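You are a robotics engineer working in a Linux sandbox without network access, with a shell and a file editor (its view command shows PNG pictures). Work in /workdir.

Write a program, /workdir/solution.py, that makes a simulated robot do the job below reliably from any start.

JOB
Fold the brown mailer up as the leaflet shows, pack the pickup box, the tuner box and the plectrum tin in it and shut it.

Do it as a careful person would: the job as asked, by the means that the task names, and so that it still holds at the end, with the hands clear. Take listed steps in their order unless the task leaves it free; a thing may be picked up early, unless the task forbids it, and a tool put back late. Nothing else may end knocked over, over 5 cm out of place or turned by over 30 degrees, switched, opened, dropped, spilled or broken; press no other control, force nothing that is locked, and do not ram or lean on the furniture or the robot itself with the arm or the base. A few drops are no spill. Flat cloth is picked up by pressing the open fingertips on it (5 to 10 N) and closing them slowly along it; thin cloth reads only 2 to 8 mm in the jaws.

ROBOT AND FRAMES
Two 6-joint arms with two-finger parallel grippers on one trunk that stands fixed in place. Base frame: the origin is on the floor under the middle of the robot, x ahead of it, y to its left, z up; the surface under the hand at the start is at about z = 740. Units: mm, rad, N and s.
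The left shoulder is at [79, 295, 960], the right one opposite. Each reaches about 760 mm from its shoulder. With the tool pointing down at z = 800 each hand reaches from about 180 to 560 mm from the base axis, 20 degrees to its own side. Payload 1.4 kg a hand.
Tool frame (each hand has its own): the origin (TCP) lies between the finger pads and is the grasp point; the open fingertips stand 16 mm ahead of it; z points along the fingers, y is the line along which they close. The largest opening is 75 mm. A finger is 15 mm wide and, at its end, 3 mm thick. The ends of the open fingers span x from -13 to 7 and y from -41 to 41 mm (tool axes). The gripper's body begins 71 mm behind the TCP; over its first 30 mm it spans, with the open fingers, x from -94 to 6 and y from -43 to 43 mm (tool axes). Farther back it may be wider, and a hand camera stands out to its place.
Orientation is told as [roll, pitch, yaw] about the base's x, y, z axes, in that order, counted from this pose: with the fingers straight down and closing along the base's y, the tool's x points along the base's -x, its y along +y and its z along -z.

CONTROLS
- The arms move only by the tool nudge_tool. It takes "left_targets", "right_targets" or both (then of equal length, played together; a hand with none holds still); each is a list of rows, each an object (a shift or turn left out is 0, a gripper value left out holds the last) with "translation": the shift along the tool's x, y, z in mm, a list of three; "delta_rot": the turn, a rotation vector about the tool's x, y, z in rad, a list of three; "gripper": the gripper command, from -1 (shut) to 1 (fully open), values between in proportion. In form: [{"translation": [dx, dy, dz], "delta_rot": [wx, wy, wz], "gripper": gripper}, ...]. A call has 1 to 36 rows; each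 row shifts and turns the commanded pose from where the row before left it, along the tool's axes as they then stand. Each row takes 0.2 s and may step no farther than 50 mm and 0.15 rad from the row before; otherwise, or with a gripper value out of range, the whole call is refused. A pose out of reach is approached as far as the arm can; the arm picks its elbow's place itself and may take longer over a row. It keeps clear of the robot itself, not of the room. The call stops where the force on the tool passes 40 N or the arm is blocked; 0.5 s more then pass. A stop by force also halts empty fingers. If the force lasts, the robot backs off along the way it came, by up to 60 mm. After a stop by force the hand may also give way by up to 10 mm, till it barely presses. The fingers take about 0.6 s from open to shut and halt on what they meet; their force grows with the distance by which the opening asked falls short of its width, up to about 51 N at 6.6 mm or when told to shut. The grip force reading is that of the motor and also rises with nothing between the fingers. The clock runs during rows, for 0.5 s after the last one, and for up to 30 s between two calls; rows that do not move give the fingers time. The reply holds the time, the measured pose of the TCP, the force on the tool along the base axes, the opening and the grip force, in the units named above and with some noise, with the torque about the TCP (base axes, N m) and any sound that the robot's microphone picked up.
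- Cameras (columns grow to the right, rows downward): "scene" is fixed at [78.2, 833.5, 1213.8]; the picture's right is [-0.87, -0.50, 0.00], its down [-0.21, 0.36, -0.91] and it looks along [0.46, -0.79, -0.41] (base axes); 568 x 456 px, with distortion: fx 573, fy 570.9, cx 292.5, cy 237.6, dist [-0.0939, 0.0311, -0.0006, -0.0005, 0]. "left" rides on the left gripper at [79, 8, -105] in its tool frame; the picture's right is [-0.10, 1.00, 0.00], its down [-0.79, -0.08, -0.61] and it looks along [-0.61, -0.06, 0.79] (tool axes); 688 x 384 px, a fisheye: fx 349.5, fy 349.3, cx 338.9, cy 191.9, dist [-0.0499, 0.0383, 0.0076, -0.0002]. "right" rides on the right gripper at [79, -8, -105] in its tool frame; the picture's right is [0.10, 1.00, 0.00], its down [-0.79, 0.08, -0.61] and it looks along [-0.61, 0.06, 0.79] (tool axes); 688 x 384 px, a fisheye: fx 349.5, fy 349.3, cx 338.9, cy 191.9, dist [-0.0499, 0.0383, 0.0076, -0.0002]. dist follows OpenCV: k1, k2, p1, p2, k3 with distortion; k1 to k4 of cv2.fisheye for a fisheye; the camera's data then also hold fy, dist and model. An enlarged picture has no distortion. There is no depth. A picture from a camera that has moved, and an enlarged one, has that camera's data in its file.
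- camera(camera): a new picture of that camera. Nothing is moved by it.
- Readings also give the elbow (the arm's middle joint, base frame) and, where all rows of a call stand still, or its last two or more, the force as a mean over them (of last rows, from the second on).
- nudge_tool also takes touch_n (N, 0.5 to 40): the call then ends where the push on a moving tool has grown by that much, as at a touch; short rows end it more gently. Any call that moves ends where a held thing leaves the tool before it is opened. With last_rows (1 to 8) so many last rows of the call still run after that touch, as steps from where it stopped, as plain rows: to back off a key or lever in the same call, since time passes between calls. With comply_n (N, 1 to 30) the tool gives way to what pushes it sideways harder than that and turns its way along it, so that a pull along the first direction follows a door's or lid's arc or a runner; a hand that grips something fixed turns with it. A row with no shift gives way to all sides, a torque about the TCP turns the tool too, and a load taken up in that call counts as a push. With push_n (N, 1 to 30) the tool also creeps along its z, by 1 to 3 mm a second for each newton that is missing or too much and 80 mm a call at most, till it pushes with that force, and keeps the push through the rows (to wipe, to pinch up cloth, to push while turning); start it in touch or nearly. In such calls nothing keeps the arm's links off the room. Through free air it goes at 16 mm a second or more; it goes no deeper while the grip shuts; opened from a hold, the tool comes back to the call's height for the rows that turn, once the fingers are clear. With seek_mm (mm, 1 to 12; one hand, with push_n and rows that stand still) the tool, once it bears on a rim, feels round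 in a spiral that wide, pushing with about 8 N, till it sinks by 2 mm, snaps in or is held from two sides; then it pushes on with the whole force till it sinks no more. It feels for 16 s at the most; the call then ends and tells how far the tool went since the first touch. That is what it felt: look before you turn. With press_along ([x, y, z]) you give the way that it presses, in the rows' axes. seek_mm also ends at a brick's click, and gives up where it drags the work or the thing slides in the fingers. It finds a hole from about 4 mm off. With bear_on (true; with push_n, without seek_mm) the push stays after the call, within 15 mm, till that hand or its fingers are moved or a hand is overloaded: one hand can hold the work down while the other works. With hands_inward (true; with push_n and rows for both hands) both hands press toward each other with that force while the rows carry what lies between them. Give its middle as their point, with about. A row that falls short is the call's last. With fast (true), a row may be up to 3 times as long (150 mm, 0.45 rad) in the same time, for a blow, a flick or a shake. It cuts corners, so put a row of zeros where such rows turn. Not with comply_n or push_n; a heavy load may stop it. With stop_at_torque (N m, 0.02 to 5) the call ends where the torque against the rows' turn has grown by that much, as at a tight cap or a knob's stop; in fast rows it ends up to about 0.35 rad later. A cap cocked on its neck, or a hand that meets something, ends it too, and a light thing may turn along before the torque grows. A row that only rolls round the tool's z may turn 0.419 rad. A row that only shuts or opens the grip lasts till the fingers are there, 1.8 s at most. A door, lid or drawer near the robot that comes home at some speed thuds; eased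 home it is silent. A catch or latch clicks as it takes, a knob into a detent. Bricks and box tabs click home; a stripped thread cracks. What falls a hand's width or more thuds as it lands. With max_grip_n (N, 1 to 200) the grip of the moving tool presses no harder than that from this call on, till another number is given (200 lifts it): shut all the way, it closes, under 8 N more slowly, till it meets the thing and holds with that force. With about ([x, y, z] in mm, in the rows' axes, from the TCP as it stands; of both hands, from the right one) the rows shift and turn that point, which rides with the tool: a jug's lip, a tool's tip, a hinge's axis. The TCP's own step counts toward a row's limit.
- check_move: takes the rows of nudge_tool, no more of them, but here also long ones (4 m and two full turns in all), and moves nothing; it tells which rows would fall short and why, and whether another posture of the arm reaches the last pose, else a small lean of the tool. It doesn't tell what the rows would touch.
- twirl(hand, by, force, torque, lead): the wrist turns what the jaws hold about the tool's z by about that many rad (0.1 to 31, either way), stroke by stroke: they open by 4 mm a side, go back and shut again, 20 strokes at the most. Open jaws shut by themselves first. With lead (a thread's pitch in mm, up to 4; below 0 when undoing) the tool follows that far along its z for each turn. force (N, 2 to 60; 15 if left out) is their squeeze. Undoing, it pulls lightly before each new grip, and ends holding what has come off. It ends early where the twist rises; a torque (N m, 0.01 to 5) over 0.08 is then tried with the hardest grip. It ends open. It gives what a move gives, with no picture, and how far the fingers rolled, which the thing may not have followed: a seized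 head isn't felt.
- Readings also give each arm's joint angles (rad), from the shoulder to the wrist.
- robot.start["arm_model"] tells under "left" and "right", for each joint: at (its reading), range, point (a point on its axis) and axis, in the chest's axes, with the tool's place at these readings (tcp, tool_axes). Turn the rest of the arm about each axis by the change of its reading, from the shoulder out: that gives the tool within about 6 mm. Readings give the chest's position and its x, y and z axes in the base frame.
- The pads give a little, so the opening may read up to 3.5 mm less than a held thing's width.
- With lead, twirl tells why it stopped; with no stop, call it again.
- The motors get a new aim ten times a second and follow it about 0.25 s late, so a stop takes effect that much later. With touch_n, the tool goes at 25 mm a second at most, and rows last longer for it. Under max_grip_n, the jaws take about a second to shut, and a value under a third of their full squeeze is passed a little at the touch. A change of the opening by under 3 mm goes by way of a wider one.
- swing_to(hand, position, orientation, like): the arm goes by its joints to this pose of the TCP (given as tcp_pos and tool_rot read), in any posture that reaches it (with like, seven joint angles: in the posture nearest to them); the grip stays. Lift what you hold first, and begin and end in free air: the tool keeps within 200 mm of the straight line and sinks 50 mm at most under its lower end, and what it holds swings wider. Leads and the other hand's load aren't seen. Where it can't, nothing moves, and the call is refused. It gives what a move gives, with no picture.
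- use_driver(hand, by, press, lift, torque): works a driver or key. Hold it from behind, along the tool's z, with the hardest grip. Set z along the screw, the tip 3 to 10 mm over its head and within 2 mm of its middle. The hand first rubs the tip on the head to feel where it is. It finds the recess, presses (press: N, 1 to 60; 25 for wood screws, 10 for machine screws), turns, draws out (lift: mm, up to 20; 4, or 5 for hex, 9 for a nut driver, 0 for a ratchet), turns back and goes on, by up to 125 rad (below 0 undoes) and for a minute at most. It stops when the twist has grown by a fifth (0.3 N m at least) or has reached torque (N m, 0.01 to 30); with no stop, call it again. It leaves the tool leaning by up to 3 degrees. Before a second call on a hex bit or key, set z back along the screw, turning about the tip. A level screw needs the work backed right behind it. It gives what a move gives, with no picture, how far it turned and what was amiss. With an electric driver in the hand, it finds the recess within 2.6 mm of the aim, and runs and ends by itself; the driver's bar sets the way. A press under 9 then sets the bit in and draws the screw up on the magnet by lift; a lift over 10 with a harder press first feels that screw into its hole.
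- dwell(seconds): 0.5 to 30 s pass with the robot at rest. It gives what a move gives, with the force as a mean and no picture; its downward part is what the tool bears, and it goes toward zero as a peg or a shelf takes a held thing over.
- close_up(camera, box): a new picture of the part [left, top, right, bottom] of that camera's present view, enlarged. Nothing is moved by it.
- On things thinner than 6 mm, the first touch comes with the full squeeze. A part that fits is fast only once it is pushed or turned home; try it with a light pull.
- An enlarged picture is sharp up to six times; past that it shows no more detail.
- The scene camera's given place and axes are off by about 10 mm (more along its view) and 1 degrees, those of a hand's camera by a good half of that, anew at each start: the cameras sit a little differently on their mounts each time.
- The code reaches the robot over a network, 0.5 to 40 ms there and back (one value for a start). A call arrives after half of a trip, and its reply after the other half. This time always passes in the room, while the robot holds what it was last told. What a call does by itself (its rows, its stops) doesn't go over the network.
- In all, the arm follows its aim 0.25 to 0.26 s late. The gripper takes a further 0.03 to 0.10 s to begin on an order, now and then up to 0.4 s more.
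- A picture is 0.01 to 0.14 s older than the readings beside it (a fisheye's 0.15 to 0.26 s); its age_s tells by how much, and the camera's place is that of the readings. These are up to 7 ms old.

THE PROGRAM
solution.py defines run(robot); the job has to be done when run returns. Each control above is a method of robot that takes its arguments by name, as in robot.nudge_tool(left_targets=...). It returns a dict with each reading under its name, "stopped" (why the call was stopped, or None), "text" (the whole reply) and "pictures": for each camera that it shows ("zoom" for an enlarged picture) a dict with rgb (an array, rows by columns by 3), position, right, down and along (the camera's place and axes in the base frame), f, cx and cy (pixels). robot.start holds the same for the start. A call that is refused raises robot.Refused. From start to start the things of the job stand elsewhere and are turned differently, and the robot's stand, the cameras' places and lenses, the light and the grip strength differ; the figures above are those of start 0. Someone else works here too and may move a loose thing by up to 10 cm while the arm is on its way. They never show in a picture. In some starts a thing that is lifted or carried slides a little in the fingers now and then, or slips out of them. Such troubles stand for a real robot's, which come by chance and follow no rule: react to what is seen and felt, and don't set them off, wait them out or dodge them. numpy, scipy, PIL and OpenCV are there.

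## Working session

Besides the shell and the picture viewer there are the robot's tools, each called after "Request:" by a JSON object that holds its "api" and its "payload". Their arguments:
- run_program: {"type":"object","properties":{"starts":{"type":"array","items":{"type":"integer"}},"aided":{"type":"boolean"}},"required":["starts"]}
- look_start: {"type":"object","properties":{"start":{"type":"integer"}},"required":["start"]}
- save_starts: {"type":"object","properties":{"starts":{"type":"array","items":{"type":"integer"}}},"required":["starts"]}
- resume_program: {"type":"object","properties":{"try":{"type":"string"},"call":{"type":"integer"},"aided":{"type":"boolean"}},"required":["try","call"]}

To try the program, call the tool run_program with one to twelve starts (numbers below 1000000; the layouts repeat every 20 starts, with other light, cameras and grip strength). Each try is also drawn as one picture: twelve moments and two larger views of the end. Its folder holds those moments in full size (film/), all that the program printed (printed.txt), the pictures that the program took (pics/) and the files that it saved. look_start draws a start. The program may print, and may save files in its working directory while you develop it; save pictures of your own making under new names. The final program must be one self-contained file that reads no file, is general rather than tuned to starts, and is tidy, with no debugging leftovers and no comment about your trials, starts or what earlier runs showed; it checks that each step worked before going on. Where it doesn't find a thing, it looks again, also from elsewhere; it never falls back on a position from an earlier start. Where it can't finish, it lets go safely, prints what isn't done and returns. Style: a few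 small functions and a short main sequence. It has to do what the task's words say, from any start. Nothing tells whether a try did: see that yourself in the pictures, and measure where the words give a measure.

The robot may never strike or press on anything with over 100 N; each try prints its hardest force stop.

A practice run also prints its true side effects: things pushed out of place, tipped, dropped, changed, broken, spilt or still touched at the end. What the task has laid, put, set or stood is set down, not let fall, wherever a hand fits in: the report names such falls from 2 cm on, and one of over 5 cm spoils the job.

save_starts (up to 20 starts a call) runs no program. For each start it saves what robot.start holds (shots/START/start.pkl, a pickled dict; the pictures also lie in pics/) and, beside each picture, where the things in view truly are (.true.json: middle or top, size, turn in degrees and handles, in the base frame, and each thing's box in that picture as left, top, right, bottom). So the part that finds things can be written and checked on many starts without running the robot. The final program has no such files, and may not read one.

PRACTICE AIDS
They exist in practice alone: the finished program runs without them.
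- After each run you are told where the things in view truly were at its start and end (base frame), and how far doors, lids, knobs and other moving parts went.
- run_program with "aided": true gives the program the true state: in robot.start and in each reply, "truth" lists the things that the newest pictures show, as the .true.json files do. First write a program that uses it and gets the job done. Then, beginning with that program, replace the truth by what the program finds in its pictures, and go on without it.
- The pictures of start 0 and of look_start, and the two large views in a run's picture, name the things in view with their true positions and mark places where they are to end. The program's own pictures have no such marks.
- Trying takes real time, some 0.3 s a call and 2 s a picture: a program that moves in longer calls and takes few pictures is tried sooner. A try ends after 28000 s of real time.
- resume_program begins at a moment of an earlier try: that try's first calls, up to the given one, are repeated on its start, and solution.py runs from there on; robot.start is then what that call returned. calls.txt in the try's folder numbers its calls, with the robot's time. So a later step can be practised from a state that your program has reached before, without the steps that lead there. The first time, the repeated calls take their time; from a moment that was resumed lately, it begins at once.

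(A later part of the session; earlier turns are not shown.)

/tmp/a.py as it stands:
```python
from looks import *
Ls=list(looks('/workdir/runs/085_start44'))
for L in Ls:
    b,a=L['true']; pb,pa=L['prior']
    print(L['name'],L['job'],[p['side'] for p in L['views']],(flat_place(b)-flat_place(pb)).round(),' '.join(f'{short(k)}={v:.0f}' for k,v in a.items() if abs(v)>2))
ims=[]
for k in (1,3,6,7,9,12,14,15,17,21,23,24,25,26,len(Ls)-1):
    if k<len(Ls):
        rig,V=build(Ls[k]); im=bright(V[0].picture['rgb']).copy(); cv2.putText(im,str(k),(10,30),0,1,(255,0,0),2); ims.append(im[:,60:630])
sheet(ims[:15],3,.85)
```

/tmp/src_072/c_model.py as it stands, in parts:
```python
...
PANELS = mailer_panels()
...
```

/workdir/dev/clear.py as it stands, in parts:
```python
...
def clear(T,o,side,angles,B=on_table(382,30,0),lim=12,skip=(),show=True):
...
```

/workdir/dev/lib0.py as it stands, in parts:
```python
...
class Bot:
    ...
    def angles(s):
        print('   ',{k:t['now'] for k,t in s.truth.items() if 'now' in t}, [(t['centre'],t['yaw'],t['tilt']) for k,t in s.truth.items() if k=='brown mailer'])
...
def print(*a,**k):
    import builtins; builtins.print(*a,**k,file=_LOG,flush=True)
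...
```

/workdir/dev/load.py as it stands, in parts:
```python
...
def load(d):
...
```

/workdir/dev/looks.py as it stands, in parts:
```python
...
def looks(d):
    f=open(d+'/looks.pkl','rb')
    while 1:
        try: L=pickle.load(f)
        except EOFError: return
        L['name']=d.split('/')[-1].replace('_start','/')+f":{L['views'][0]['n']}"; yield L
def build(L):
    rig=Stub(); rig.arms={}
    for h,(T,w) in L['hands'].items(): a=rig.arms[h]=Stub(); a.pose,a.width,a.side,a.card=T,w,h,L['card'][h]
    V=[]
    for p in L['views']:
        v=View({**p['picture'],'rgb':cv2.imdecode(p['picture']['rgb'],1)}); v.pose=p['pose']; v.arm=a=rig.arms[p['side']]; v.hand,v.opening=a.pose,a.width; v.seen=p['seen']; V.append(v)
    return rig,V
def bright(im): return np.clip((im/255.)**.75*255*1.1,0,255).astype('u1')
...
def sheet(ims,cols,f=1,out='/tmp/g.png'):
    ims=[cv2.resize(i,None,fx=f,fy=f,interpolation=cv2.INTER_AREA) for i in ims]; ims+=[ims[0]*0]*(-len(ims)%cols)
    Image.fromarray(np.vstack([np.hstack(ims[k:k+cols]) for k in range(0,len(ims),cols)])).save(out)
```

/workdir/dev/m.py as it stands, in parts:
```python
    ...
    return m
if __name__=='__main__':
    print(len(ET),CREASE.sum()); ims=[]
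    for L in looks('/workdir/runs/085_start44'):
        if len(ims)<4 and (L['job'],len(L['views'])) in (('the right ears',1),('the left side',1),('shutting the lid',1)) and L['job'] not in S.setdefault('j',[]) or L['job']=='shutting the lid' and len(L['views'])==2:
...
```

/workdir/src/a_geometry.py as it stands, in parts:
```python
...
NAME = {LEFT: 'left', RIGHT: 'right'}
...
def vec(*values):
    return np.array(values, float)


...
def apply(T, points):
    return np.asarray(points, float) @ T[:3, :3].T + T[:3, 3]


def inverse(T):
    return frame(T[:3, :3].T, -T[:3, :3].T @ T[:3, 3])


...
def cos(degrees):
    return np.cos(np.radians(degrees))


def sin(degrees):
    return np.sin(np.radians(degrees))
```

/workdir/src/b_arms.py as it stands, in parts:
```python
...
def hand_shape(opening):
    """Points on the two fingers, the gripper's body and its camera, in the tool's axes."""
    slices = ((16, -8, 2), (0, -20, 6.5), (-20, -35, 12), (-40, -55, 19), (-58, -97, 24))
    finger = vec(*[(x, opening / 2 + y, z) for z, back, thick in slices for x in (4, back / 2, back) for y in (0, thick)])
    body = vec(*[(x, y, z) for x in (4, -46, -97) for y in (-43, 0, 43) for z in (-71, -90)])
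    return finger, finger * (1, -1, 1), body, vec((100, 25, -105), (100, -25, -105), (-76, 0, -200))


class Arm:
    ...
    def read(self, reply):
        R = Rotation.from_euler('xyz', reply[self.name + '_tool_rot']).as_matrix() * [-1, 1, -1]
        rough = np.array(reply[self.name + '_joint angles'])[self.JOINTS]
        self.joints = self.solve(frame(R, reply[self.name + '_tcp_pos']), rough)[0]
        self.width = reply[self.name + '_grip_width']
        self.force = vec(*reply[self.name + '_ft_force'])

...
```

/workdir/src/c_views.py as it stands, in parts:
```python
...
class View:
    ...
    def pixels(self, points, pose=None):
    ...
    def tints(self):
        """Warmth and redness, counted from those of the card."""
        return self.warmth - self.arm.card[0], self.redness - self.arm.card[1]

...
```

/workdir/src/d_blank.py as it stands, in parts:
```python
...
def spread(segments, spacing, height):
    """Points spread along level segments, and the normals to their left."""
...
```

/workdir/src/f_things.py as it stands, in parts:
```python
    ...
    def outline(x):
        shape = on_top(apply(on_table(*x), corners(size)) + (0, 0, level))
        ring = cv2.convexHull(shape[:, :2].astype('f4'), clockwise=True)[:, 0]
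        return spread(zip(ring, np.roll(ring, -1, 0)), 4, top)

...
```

View /tmp/g.png

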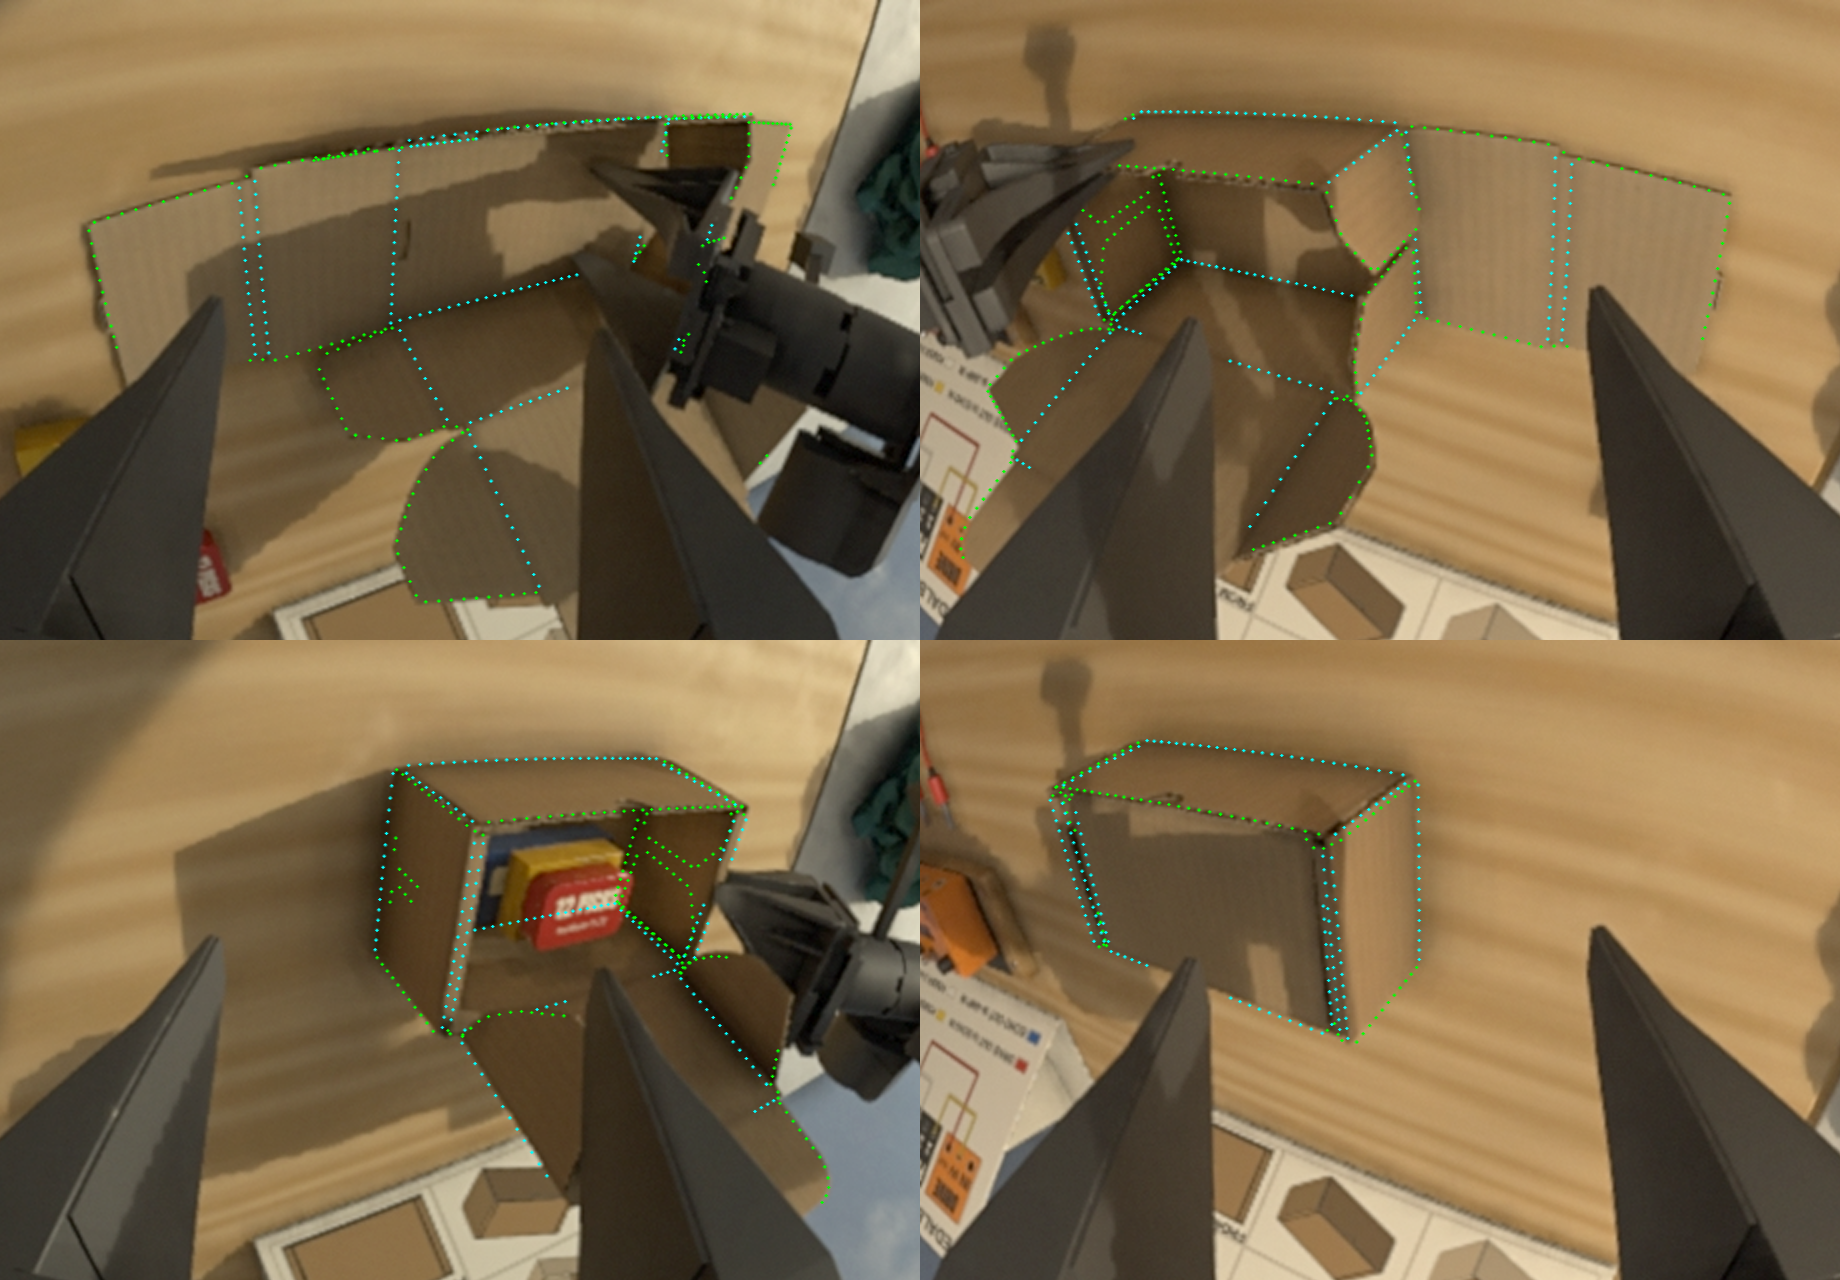

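```bash
cd /workdir; cat dev/load.py; cat >> dev/looks.py <<'E'
def short(k): return ''.join(w[0] for w in k.split()) if ' ' in k else k[:2]
def show(a): return ' '.join(f'{short(k)}={v:.0f}' for k,v in a.items() if abs(v)>2)
E
dev/py /tmp/a.py
```

```text
import sys; sys.path.insert(0,'/workdir/dev')
from clear import *
from PIL import Image
def load(d):
    D=pickle.load(open(d+'/views.pkl','rb')); st=pickle.load(open(f"/workdir/shots/{int(d.split('start')[1])%20}/start.pkl",'rb'))
    arms={s:Arm(s,st) for s in NAME}; V=[]
    for s in NAME: arms[s].errors=D['errors'][s]
    for p in D['V']:
        v=View(p['picture']); v.pose=p['pose']; v.arm=a=arms[p['side']]; v.opening=75; v.hand=v.pose@inverse(a.true_camera(a.joints,View(st['pictures'][a.name]).given))@a.pose; V.append(v)
    for v in V[-2:]:
        g=apply(D['box'],grid(np.arange(-45,110,5),np.arange(-70,70,5),3)); v.arm.card=[np.nanmedian(v.sample(m,g)) for m in(v.warmth,v.redness)]
    return D,arms,V
RUNS=sorted(glob.glob('/workdir/runs/073_start*'),key=lambda d:int(d.split('start')[1]))
def things_of(V): return {n:max((sight_thing(v,n) for v in V),key=lambda b:b[0])[1] for n in THINGS}
def px(X): return np.int32(np.c_[(700-X[:,1])/3,(800-X[:,0])/3])
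def draw(im,T,size,col,w=1): cv2.polylines(im,[px(apply(T,corners(size)[[0,2,6,4]]))],True,col,w)
def drawblank(im,B,col): cv2.polylines(im,[px(apply(B,[(u,v,0) for u,v in mirrored(OUTLINE)]))],True,col,1)
def drawroom(R):
    g=grid(np.arange(800,100,-3),np.arange(700,-700,-3),740); r=R.at(g)
    return np.ascontiguousarray(np.dstack([np.where(r>0,np.clip(170+r*2,0,255),90)]*3).astype('u1'))
085/44:93 making room [1, -1] [0. 0. 0.] 
085/44:110 the back wall [-1] [ 0.  1. -1.] lw=45
085/44:114 the back wall [-1] [ 3. -3.  1.] lw=44
085/44:132 the back wall [-1] [-2.  1.  1.] fr=13 ba=39 li=2 lw=44
085/44:136 the back wall [-1] [ 2. -2. -0.] fr=13 ba=39 li=2 lw=43
085/44:140 the back wall [1, -1] [-6. -4.  1.] fr=13 ba=32 lw=24
085/44:155 the back wall [1, -1] [-0. -2. -1.] fr=13 ba=87 li=-6 lbe=-15 lw=26 rbe=-15
085/44:170 the front wall [1, -1] [ 1. -0.  1.] fr=82 ba=72 li=-7 lbe=-15 lw=26 rbe=-15
085/44:177 the left ears [1] [0. 0. 0.] fr=82 ba=72 li=-7 lbe=-15 lw=26 rbe=-15
085/44:192 the left ears [1, -1] [-0. -1.  0.] fr=66 ba=71 li=-8 lfe=94 lbe=87 lw=34 rbe=-11
085/44:199 the right ears [-1] [0. 0. 0.] fr=66 ba=71 li=-8 lfe=94 lbe=87 lw=34 rbe=-11
085/44:214 the right ears [1, -1] [0. 0. 0.] fr=66 ba=64 li=-9 lfe=94 lbe=87 lw=34 rfe=94 rbe=88
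085/44:222 the right side [-1] [ 6. -1. -1.] fr=88 ba=69 li=-8 lfe=94 lbe=87 lw=34 rfe=94 rbe=88
085/44:229 the right side [-1] [0. 0. 0.] fr=88 ba=88 li=-6 lfe=94 lbe=87 lw=34 rfe=94 rbe=88
085/44:259 the right side [1, -1] [2. 4. 1.] fr=89 ba=87 li=-6 lfe=81 lbe=87 lw=34 rfe=89 rbe=89 ro=90 rt=92 ri=87
085/44:267 the left side [1] [0. 1. 0.] fr=90 ba=87 li=-6 lfe=81 lbe=87 lw=34 rfe=90 rbe=89 ro=90 rt=92 ri=87
085/44:274 the left side [1] [ 0.  0. -1.] fr=91 ba=91 li=-5 lfe=81 lbe=87 lw=11 rfe=90 rbe=90 ro=90 rt=92 ri=87
085/44:301 the left side [1, -1] [-0. -2.  0.] fr=90 ba=84 li=-6 lfe=90 lbe=89 lo=90 lt=91 li=88 lw=18 rfe=90 rbe=89 ro=90 rt=92 ri=88
085/44:326 packing the pickup box [1, -1] [-1.  0.  1.] fr=89 ba=84 li=-6 lfe=89 lbe=89 lo=90 lt=91 li=88 lw=18 rfe=89 rbe=89 ro=90 rt=92 ri=88
085/44:352 packing the tuner box [1, -1] [0. 0. 0.] fr=89 ba=84 li=-6 lfe=89 lbe=89 lo=90 lt=91 li=88 lw=18 rfe=89 rbe=89 ro=90 rt=92 ri=88
085/44:377 packing the plectrum tin [1, -1] [0. 0. 0.] fr=89 ba=84 li=-6 lfe=89 lbe=89 lo=90 lt=91 li=88 lw=18 rfe=89 rbe=89 ro=90 rt=92 ri=88
085/44:384 the lid's wings [-1] [ 1.  1. -1.] fr=89 ba=85 lfe=89 lbe=89 lo=90 lt=91 li=88 lw=2 rfe=89 rbe=89 ro=90 rt=92 ri=88
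085/44:395 the lid's wings [1] [ 0.  7. -3.] fr=89 ba=86 li=-3 lfe=89 lbe=89 lo=90 lt=91 li=88 lw=10 rfe=89 rbe=89 ro=90 rt=92 ri=88 rw=172
085/44:407 the lid's wings [1, -1] [ 3. -0.  1.] fr=89 ba=86 li=-3 lfe=89 lbe=89 lo=90 lt=91 li=89 lw=104 rfe=89 rbe=89 ro=90 rt=92 ri=88 rw=104
085/44:415 shutting the lid [-1] [0. 0. 0.] fr=89 ba=86 li=-6 lfe=90 lbe=90 lo=90 lt=94 li=85 lw=104 rfe=89 rbe=89 ro=90 rt=92 ri=88 rw=104
085/44:429 shutting the lid [-1] [-1.  0. -1.] fr=89 ba=91 li=8 fl=45 lfe=91 lbe=91 lo=90 lt=94 li=85 lw=103 rfe=89 rbe=89 ro=90 rt=92 ri=88 rw=103
085/44:449 shutting the lid [1, -1] [-0. -2.  0.] fr=89 ba=91 li=92 fl=88 lfe=90 lbe=90 lo=90 lt=94 li=86 lw=103 rfe=89 rbe=90 ro=90 rt=91 ri=88 rw=103
```

View /tmp/g.png

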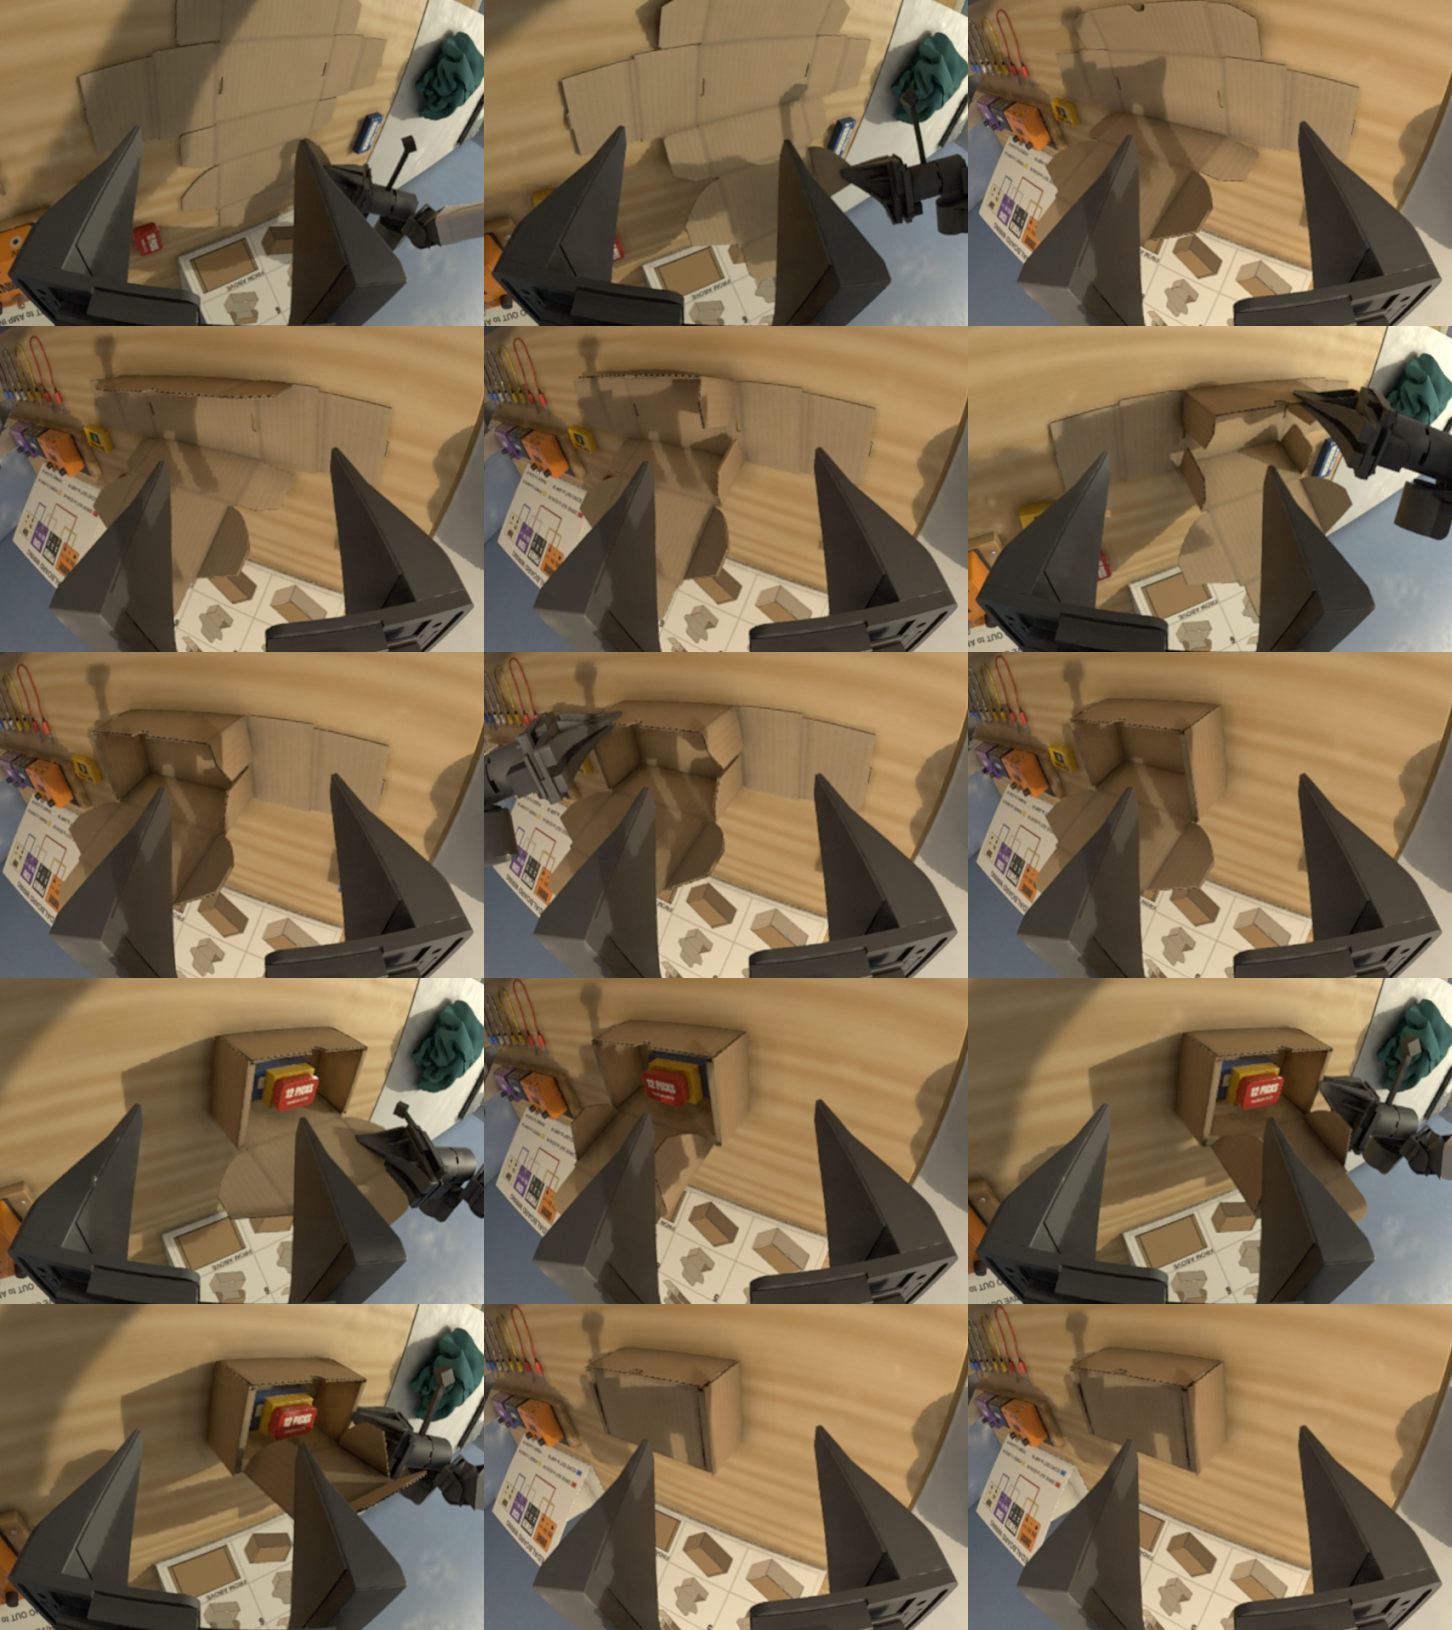

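```bash
cd /workdir; cat dev/clear.py | head -12; cat > dev/t.py <<'E'
from looks import *
import time
PARTS=list(PANELS)
PARENTS=[PARTS.index(p[0] or 'floor') for p in PANELS.values()]
BLANK=np.full((420,480),-1,'i1')
for k,(*_,o) in enumerate(PANELS.values()): cv2.fillPoly(BLANK,[np.int32((np.array(o)+(125,240))[:,::-1])],k)
def panel_at(u,v): return BLANK[np.clip(u+125.5,0,419).astype(int),np.clip(v+240.5,0,479).astype(int)]
def card_edges(sp=7):
    rows=[]
    for k,(*_,outline) in enumerate(PANELS.values()):
        for p,n in zip(*spread(zip(outline,outline[1:]+outline[:1]),sp,1.5)):
            beyond=panel_at(*(p+2*n*np.sign(n[:2]@(p[:2]-np.mean(outline,0))))[:2])
            if beyond<0 or PARENTS[beyond]!=k: rows.append((k,p,np.cross(n,(0,0,1)),beyond==PARENTS[k]))
    return [np.array(c) for c in zip(*rows)]
OWNER,POINTS,WAYS,IS_CREASE=card_edges()
def fold(angles):
    """angles (H,17) -> (H,17,4,4)"""
    moves=np.tile(np.eye(4),(*angles.shape,1,1))
    for k,(parent,point,way,_) in enumerate(PANELS.values()):
        if parent:
            R=Rotation.from_rotvec(np.outer(angles[:,k],(way[1],-way[0],0)),degrees=True).as_matrix(); p=vec(*point,1.5)
            moves[:,k,:3,:3],moves[:,k,:3,3]=R,p-R@p
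            moves[:,k]=moves[:,PARENTS[k]]@moves[:,k]
    return moves.astype('f4')
def mask(v,rig):
    m=v.clear(); o=rig.arms[-v.arm.side]; a,b,c,d=hand_shape(o.width)
    if apply(inverse(v.pose),o.pose[:3,3])[2]>60:
      for part in (a,b,np.vstack([c,d,[(-44,45,-260),(-44,-45,-260)]])): cv2.fillConvexPoly(m,cv2.convexHull(v.pixels(apply(o.pose,part)).astype('i4')),0)
    return m
NO=12
PR=dict(sa=2.5,s1=.8,gl=.02,hl=.012,gw=.02,fl=5,base=.05,bl=1.,flat=.4,loc=.8)
def evidence(v,m,P=PR):
    y,x=np.mgrid[-7:8,-7:8]; out=[]
    for k in range(NO):
        a=k*180/NO; t,n=x*cos(a)+y*sin(a),y*cos(a)-x*sin(a)
        g=np.exp(-(t/P['sa'])**2/2-(n/P['s1'])**2/2); g/=g.sum()
        d1=g*n/(g*n*n).sum(); d2=g*(n*n-(g*n*n).sum()); d2/=(d2*n*n/2).sum()
        e=np.sqrt(sum(cv2.filter2D(im,-1,K/s)**2 for im,K,s in((v.light,d1,P['gl']),(v.light,d2,P['hl']),(v.warmth,d1,P['gw']))))
        r=e*e/(1+e*e)
        r=cv2.GaussianBlur(r,(0,0),P['bl'])-P['loc']*cv2.GaussianBlur(r,(0,0),P['fl'])-P['base']
        out.append(r*m)
    E=np.array(out,'f4'); E[:,[0,-1]]=0; E[:,:,[0,-1]]=0
    return E
def layout(v,box,angles,P=PR):
    M=fold(angles); R,t=M[...,:3,:3],M[...,:3,3]
    eye=np.einsum('hkij,hki->hkj',R,apply(inverse(box),v.pose[:3,3]).astype('f4')-t)
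    pts=np.tile(POINTS.astype('f4'),(len(M),1,1)); pts[...,2]+=1.5*np.sign(eye[:,OWNER,2]-1.5)
    pts=np.einsum('hnij,hnj->hni',R[:,OWNER],pts)+t[:,OWNER]; ways=np.einsum('hnij,nj->hni',R[:,OWNER],WAYS)
    Q=(pts[:,None]-t[:,:,None])@R; D=eye[:,:,None]-Q; s=(1.5-Q[...,2])/D[...,2]
    ks=np.arange(len(PARTS))[:,None]
    hid=((s>.003)&(s<1)&(OWNER!=ks)&(panel_at(Q[...,0]+s*D[...,0],Q[...,1]+s*D[...,1])==ks)).any(1)
    w=~hid*np.where(IS_CREASE,np.clip(abs(angles[:,OWNER])/40,P['flat'],1),1)
    return pts,ways,w
def look_up(v,E,box,pts,ways,w):
    pose=inverse(box)@v.pose
    px=v.pixels(pts,pose); d=v.pixels(pts+ways,pose)-px
    o=np.round(np.arctan2(d[...,1],d[...,0])/np.pi*NO).astype(int)%NO
    x,y=np.clip(px+.5,0,(687,383)).astype(int).transpose(2,0,1)
    return E[o,y,x]*w*np.minimum(np.hypot(d[...,0],d[...,1]),1.2)
def score(V,Es,box,angles,P=PR): return sum(look_up(v,E,box,*layout(v,box,angles,P)).sum(1) for v,E in zip(V,Es))
def avec(a): return np.nan_to_num(vec(*[a.get(n,0) for n in PARTS]))
if __name__=='__main__':
    print(len(OWNER),IS_CREASE.sum())
    Ls=list(looks('/workdir/runs/085_start44')); ims=[]
    for k in (1,9,14,24):
        L=Ls[k]; rig,V=build(L); t=time.time(); Es=[evidence(v,mask(v,rig)) for v in V]; t1=time.time()
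        s=score(V,Es,L['true'][0],np.tile(avec(L['true'][1]),(30,1))); print(s[0],t1-t,time.time()-t1)
        ims+=[bright(V[0].picture['rgb']),np.dstack([np.clip(Es[0].max(0)*400,0,255).astype('u1')]*3)]
    sheet(ims,2)
E
dev/py dev/t.py
```

```text
"""offline clearance of the hand against the folded mailer"""
import pickle,numpy as np,glob
G={'far':lambda *a:0,'S':{'fake':1},'note':print}
for f in sorted(glob.glob('/workdir/src/[a-y]_*.py')): exec(compile(open(f).read(),f,'exec'),G)
globals().update(G)
np.set_printoptions(precision=1,suppress=True,linewidth=200)
ST=pickle.load(open('/workdir/shots/4/start.pkl','rb')); ARM={s:Arm(s,ST) for s in (1,-1)}
def boxpts(x,y,z,d=4):
    ax=[np.linspace(a,b,max(2,int(abs(b-a)/d)+1)) for a,b in (x,y,z)]; P=np.stack(np.meshgrid(*ax,indexing='ij'),-1); m=np.ones(P.shape[:3],bool); m[1:-1,1:-1,1:-1]=0; return P[m]
def cyl(c,a,r,l0,l1):
    a=unit(a); e=unit(np.cross(a,(.3,.5,.81))); f=np.cross(a,e); t=np.linspace(0,6.283,36)
    return np.array([c+a*l+q*(e*np.cos(k)+f*np.sin(k)) for l in np.linspace(l0,l1,int(abs(l1-l0)/5)+2) for k in t for q in ((r,) if l not in(l0,l1) else (r,r*.66,r*.33))])
508 230
65.56414625588275 1.6164531707763672 0.028755903244018555
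151.45567002984268 2.9848859310150146 0.04567837715148926
145.9260494021247 3.5228500366210938 0.06211590766906738
51.14736225940386 1.5708587169647217 0.021063804626464844
```

View /tmp/g.png

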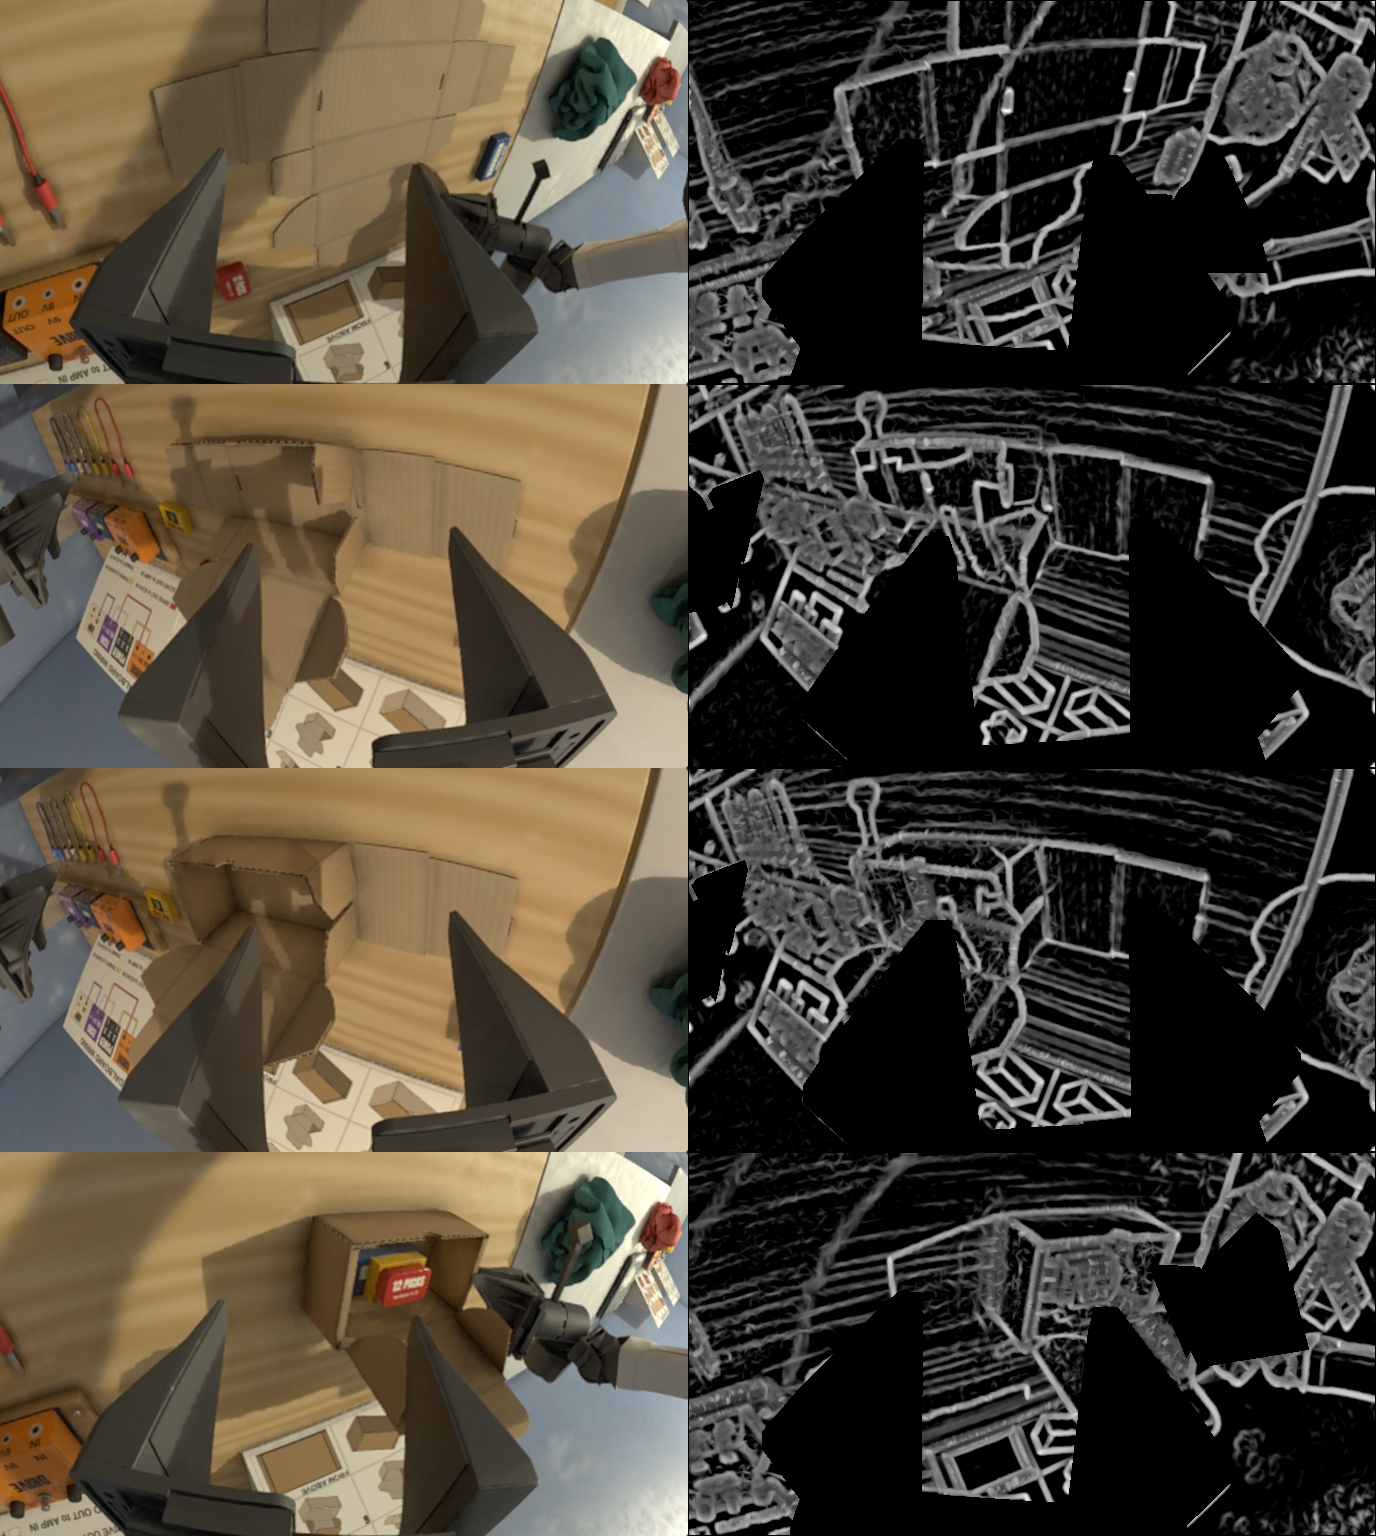

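```bash
cd /workdir; cat > dev/t1.py <<'E'
from t import *
from multiprocessing import Pool
cv2.setNumThreads(1)
PR.update(sa=2.5,sb=1.5,gl=.03,hl=.015,gw=.03,fl=5,base=.05,bl=.8,flat=.4,loc=.8,brown=1)
def line(a,s):
    y,x=np.mgrid[-4:5,-4:5]; g=np.exp(-((x*cos(a)+y*sin(a))/s)**2/2)*np.maximum(1-abs(y*cos(a)-x*sin(a)),0); return (g/g.sum()).astype('f4')
def evidence(v,m,P=PR):
    (ly,lx),(wy,wx)=np.gradient(v.light),np.gradient(v.warmth)
    xx,yy,xy=[cv2.Sobel(v.light,-1,i,j,ksize=3)/4 for i,j in((2,0),(0,2),(1,1))]; out=[]
    w,r=v.tints(); brown=cv2.dilate(cv2.erode(((abs(w-.1)<.3)&(abs(r-.03)<.14)).astype('f4'),np.ones((3,3))),np.ones((9,9))) if P['brown'] else 1
    for k in range(NO):
        a=k*180/NO; c,s=float(cos(a)),float(sin(a)); K=line(a,P['sa'])
        e=sum(cv2.filter2D(im,-1,K)**2 for im in((c*ly-s*lx)/P['gl'],(s*s*xx+c*c*yy-2*s*c*xy)/P['hl'],(c*wy-s*wx)/P['gw']))
        r=cv2.GaussianBlur(e/(1+e),(0,0),P['bl'])
        out.append(((r-P['loc']*cv2.blur(r,(3*P['fl'],)*2))*brown-P['base'])*m)
    E=np.array(out,'f4'); E[:,[0,-1]]=0; E[:,:,[0,-1]]=0
    return E
RANGE={'front':(-6,120),'back':(-6,120),'lid':(-21,102),'flap':(-6,120),'ear':(-30,130),'wing':(-12,178),'outer':(-3,99)}
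def one(args):
    d,PP=args; res=[]
    for j,L in enumerate(looks(d)):
        if (j+int(d.split('start')[1]))%3: continue
        rig,V=build(L); box,a=L['true']; a=avec(a); ms=[mask(v,rig) for v in V]; Es=[[evidence(v,m,{**PR,**P}) for v,m in zip(V,ms)] for P in PP]
        for k,n in enumerate(PARTS):
            t=n.split()[-1]
            if t not in RANGE: continue
            if len(V)==1 and ' ' in n and not n.startswith(NAME[V[0].arm.side]): continue
            if t=='ear' and (a[PARTS.index(n.split()[0]+' outer')]>30 or a[1]<40) or t in('wing','flap') and a[3]>60 or t=='flap' and L['job']!='shutting the lid' or t=='outer' and a[1]<40: continue
            A=np.tile(a,(1,1)).repeat(len(vals:=np.arange(*RANGE[t],3.)),0); A[:,k]=vals
            lay=[layout(v,box,A) for v in V]
            S_=[sum(look_up(v,E,box,*l).sum(1) for v,E,l in zip(V,E2,lay)) for E2 in Es]
            near=abs(vals-a[k])<9
            res.append((L['name'],n,t,a[k],[vals[s.argmax()] for s in S_],[s[near].max()-s[~near].max() for s in S_] if near.any() else [0]*len(PP)))
    return res
if __name__=='__main__':
    PP=eval(sys.argv[1]); ds=sorted(glob.glob('/workdir/runs/085_start*'))
    t0=time.time(); R=sum(Pool(2).map(one,[(d,PP) for d in ds],1),[]); print(time.time()-t0)
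    for i,P in enumerate(PP):
        print(P,' | '.join(f"{t} {sum(abs(r[4][i]-r[3])>9 for r in R if r[2]==t)}/{sum(r[2]==t for r in R)} m{np.median([r[5][i] for r in R if r[2]==t]):.1f}" for t in RANGE))
    pickle.dump(R,open('/tmp/R.pkl','wb'))
E
OMP_NUM_THREADS=1 OPENBLAS_NUM_THREADS=1 dev/py dev/t1.py "[{},dict(brown=0),dict(gl=.06,hl=.03,gw=.06),dict(gl=.06,hl=.015,gw=.03),dict(base=0),dict(base=.12),dict(loc=0,base=.2),dict(loc=.4,base=.12)]"
```

```text
118.21764898300171
{} front 14/103 m5.4 | back 1/103 m19.6 | lid 1/103 m10.7 | flap 0/9 m2.0 | ear 2/106 m2.9 | wing 17/140 m2.5 | outer 0/107 m13.1
{'brown': 0} front 14/103 m5.4 | back 0/103 m19.4 | lid 1/103 m10.4 | flap 2/9 m1.0 | ear 2/106 m2.9 | wing 17/140 m2.3 | outer 0/107 m12.6
{'gl': 0.06, 'hl': 0.03, 'gw': 0.06} front 11/103 m7.1 | back 1/103 m17.9 | lid 1/103 m11.9 | flap 0/9 m2.5 | ear 2/106 m3.4 | wing 17/140 m3.3 | outer 0/107 m13.9
{'gl': 0.06, 'hl': 0.015, 'gw': 0.03} front 14/103 m5.2 | back 1/103 m20.8 | lid 1/103 m11.2 | flap 0/9 m2.0 | ear 2/106 m3.0 | wing 13/140 m2.5 | outer 0/107 m14.0
{'base': 0} front 15/103 m4.9 | back 1/103 m19.3 | lid 1/103 m10.8 | flap 0/9 m2.1 | ear 2/106 m2.9 | wing 17/140 m2.4 | outer 0/107 m12.3
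{'base': 0.12} front 13/103 m5.9 | back 0/103 m19.1 | lid 1/103 m10.6 | flap 0/9 m1.8 | ear 2/106 m2.8 | wing 13/140 m2.4 | outer 0/107 m14.0
{'loc': 0, 'base': 0.2} front 17/103 m8.2 | back 1/103 m30.4 | lid 5/103 m15.2 | flap 0/9 m3.5 | ear 3/106 m3.6 | wing 19/140 m2.9 | outer 0/107 m23.6
{'loc': 0.4, 'base': 0.12} front 16/103 m7.1 | back 1/103 m24.4 | lid 1/103 m13.7 | flap 0/9 m2.8 | ear 3/106 m3.4 | wing 17/140 m2.8 | outer 0/107 m17.8
```

```bash
cd /workdir; cat > /tmp/b.py <<'E'
import pickle,sys
R=pickle.load(open('/tmp/R.pkl','rb')); i=int(sys.argv[1])
for r in R:
    if abs(r[4][i]-r[3])>9: print(r[0],r[1],'true %.0f got %.0f margin %.1f'%(r[3],r[4][i],r[5][i]))
E
python3 /tmp/b.py 2
```

```text
085/41:146 front true 0 got 75 margin -6.5
085/41:172 lid true 2 got -15 margin -0.7
085/41:172 left wing true 0 got -12 margin -0.7
085/41:463 back true 91 got -6 margin -0.6
085/41:463 right wing true 103 got 45 margin -2.8
085/44:110 front true 0 got 72 margin -4.4
085/44:199 right wing true 0 got -12 margin -0.2
085/46:140 left wing true 24 got 63 margin -2.2
085/46:405 right wing true 104 got 60 margin -0.1
085/47:107 front true 0 got 66 margin -6.1
085/47:442 right wing true 103 got 45 margin -0.2
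085/48:138 front true 14 got 72 margin -5.4
085/48:197 left front ear true 96 got 0 margin -2.0
085/48:418 right wing true 103 got 60 margin -2.7
085/49:140 front true 0 got 78 margin -7.9
085/49:203 left wing true 1 got -12 margin -0.2
085/52:128 front true 14 got 75 margin -4.3
085/52:408 right wing true 104 got 54 margin -1.6
085/53:411 front true 87 got 63 margin -0.1
085/53:445 right wing true 103 got 48 margin -3.4
085/54:120 front true 14 got 69 margin -1.0
085/54:179 right wing true 0 got -9 margin -0.1
085/54:209 right wing true 0 got -12 margin -1.2
085/54:371 right wing true 0 got -9 margin -0.1
085/54:402 right wing true 104 got 57 margin -0.5
085/57:111 front true 0 got 90 margin -0.7
085/57:150 front true 14 got 78 margin -1.7
085/57:150 left wing true 0 got -9 margin -0.5
085/57:210 left front ear true 93 got 0 margin -2.0
085/57:430 right wing true 104 got 54 margin -4.3
085/58:114 front true 0 got 75 margin -3.7
085/58:176 left wing true 1 got -9 margin -0.0
```

```bash
cd /workdir; dev/py - <<'E'
import re
s=open('dev/t.py').read()
s=s.replace("""    w=~hid*np.where(IS_CREASE,np.clip(abs(angles[:,OWNER])/40,P['flat'],1),1)
    return pts,ways,w""","""    face=abs(eye[:,OWNER,2]-1.5)/np.linalg.norm(eye[:,OWNER]-POINTS,axis=2)
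    return pts,ways,(~hid,face,abs(angles[:,OWNER]))""")
s=s.replace("def look_up(v,E,box,pts,ways,w):\n","def look_up(v,E,box,pts,ways,w,P=PR):\n    vis,face,bend=w; w=vis*np.where(IS_CREASE,np.clip(bend/40,P['flat'],1),np.clip(face/P['eo'],P['emin'],1))\n")
s=s.replace("flat=.4,loc=.8)","flat=.4,loc=.8,eo=.12,emin=.3)")
open('dev/t.py','w').write(s)
s=open('dev/t1.py').read()
s=s.replace("look_up(v,E,box,*l).sum(1) for v,E,l in zip(V,E2,lay)) for E2 in Es]","look_up(v,E,box,*l,{**PR,**P}).sum(1) for v,E,l in zip(V,E2,lay)) for E2,P in zip(Es,PP)]")
s=s.replace("gl=.03,hl=.015,gw=.03,fl=5,base=.05","gl=.06,hl=.02,gw=.04,fl=5,base=.08")
open('dev/t1.py','w').write(s)
E
export OMP_NUM_THREADS=1 OPENBLAS_NUM_THREADS=1; dev/py dev/t1.py "[{},dict(flat=1),dict(flat=.7),dict(emin=0),dict(eo=.2),dict(eo=.2,emin=0,flat=1),dict(eo=.08,emin=0,flat=1),dict(base=.15,flat=1),dict(base=.15,flat=1,loc=1,fl=3)]"; python3 /tmp/b.py 1
```

```text
127.71249389648438
{} front 5/103 m9.6 | back 0/103 m20.6 | lid 1/103 m11.9 | flap 0/9 m2.4 | ear 1/106 m3.4 | wing 7/140 m3.6 | outer 0/107 m14.5
{'flat': 1} front 3/103 m9.8 | back 1/103 m23.5 | lid 1/103 m13.0 | flap 0/9 m2.3 | ear 1/106 m3.3 | wing 6/140 m3.6 | outer 0/107 m15.2
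{'flat': 0.7} front 3/103 m9.8 | back 1/103 m21.8 | lid 1/103 m12.6 | flap 0/9 m2.4 | ear 1/106 m3.4 | wing 7/140 m3.5 | outer 0/107 m15.0
{'emin': 0} front 5/103 m10.0 | back 0/103 m20.6 | lid 1/103 m11.9 | flap 0/9 m2.4 | ear 2/106 m3.4 | wing 7/140 m3.6 | outer 0/107 m14.5
{'eo': 0.2} front 5/103 m9.6 | back 1/103 m20.6 | lid 1/103 m11.9 | flap 0/9 m2.0 | ear 2/106 m3.4 | wing 7/140 m3.6 | outer 0/107 m14.5
{'eo': 0.2, 'emin': 0, 'flat': 1} front 3/103 m10.2 | back 1/103 m23.5 | lid 1/103 m13.0 | flap 0/9 m1.9 | ear 3/106 m3.3 | wing 6/140 m3.6 | outer 0/107 m15.1
{'eo': 0.08, 'emin': 0, 'flat': 1} front 3/103 m10.2 | back 1/103 m23.5 | lid 1/103 m13.0 | flap 0/9 m2.3 | ear 1/106 m3.2 | wing 7/140 m3.6 | outer 0/107 m15.1
{'base': 0.15, 'flat': 1} front 3/103 m9.5 | back 0/103 m23.7 | lid 1/103 m12.9 | flap 0/9 m2.0 | ear 1/106 m3.2 | wing 6/140 m3.5 | outer 0/107 m16.2
{'base': 0.15, 'flat': 1, 'loc': 1, 'fl': 3} front 3/103 m3.5 | back 2/103 m10.0 | lid 1/103 m5.7 | flap 3/9 m0.5 | ear 11/106 m1.1 | wing 19/140 m1.2 | outer 1/107 m8.1
085/41:172 lid true 2 got -18 margin -0.1
085/41:172 left wing true 0 got -12 margin -0.3
085/41:463 back true 91 got -6 margin -0.3
085/44:199 right wing true 0 got -12 margin -0.4
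085/49:140 front true 0 got 78 margin -6.0
085/49:203 left wing true 1 got -12 margin -0.1
085/50:189 right front ear true -1 got -12 margin -1.4
085/52:128 front true 14 got 0 margin -0.3
085/53:445 right wing true 103 got 48 margin -0.3
085/54:209 right wing true 0 got -12 margin -1.2
085/57:111 front true 0 got 90 margin -0.4
085/57:150 left wing true 0 got -9 margin -0.4
```

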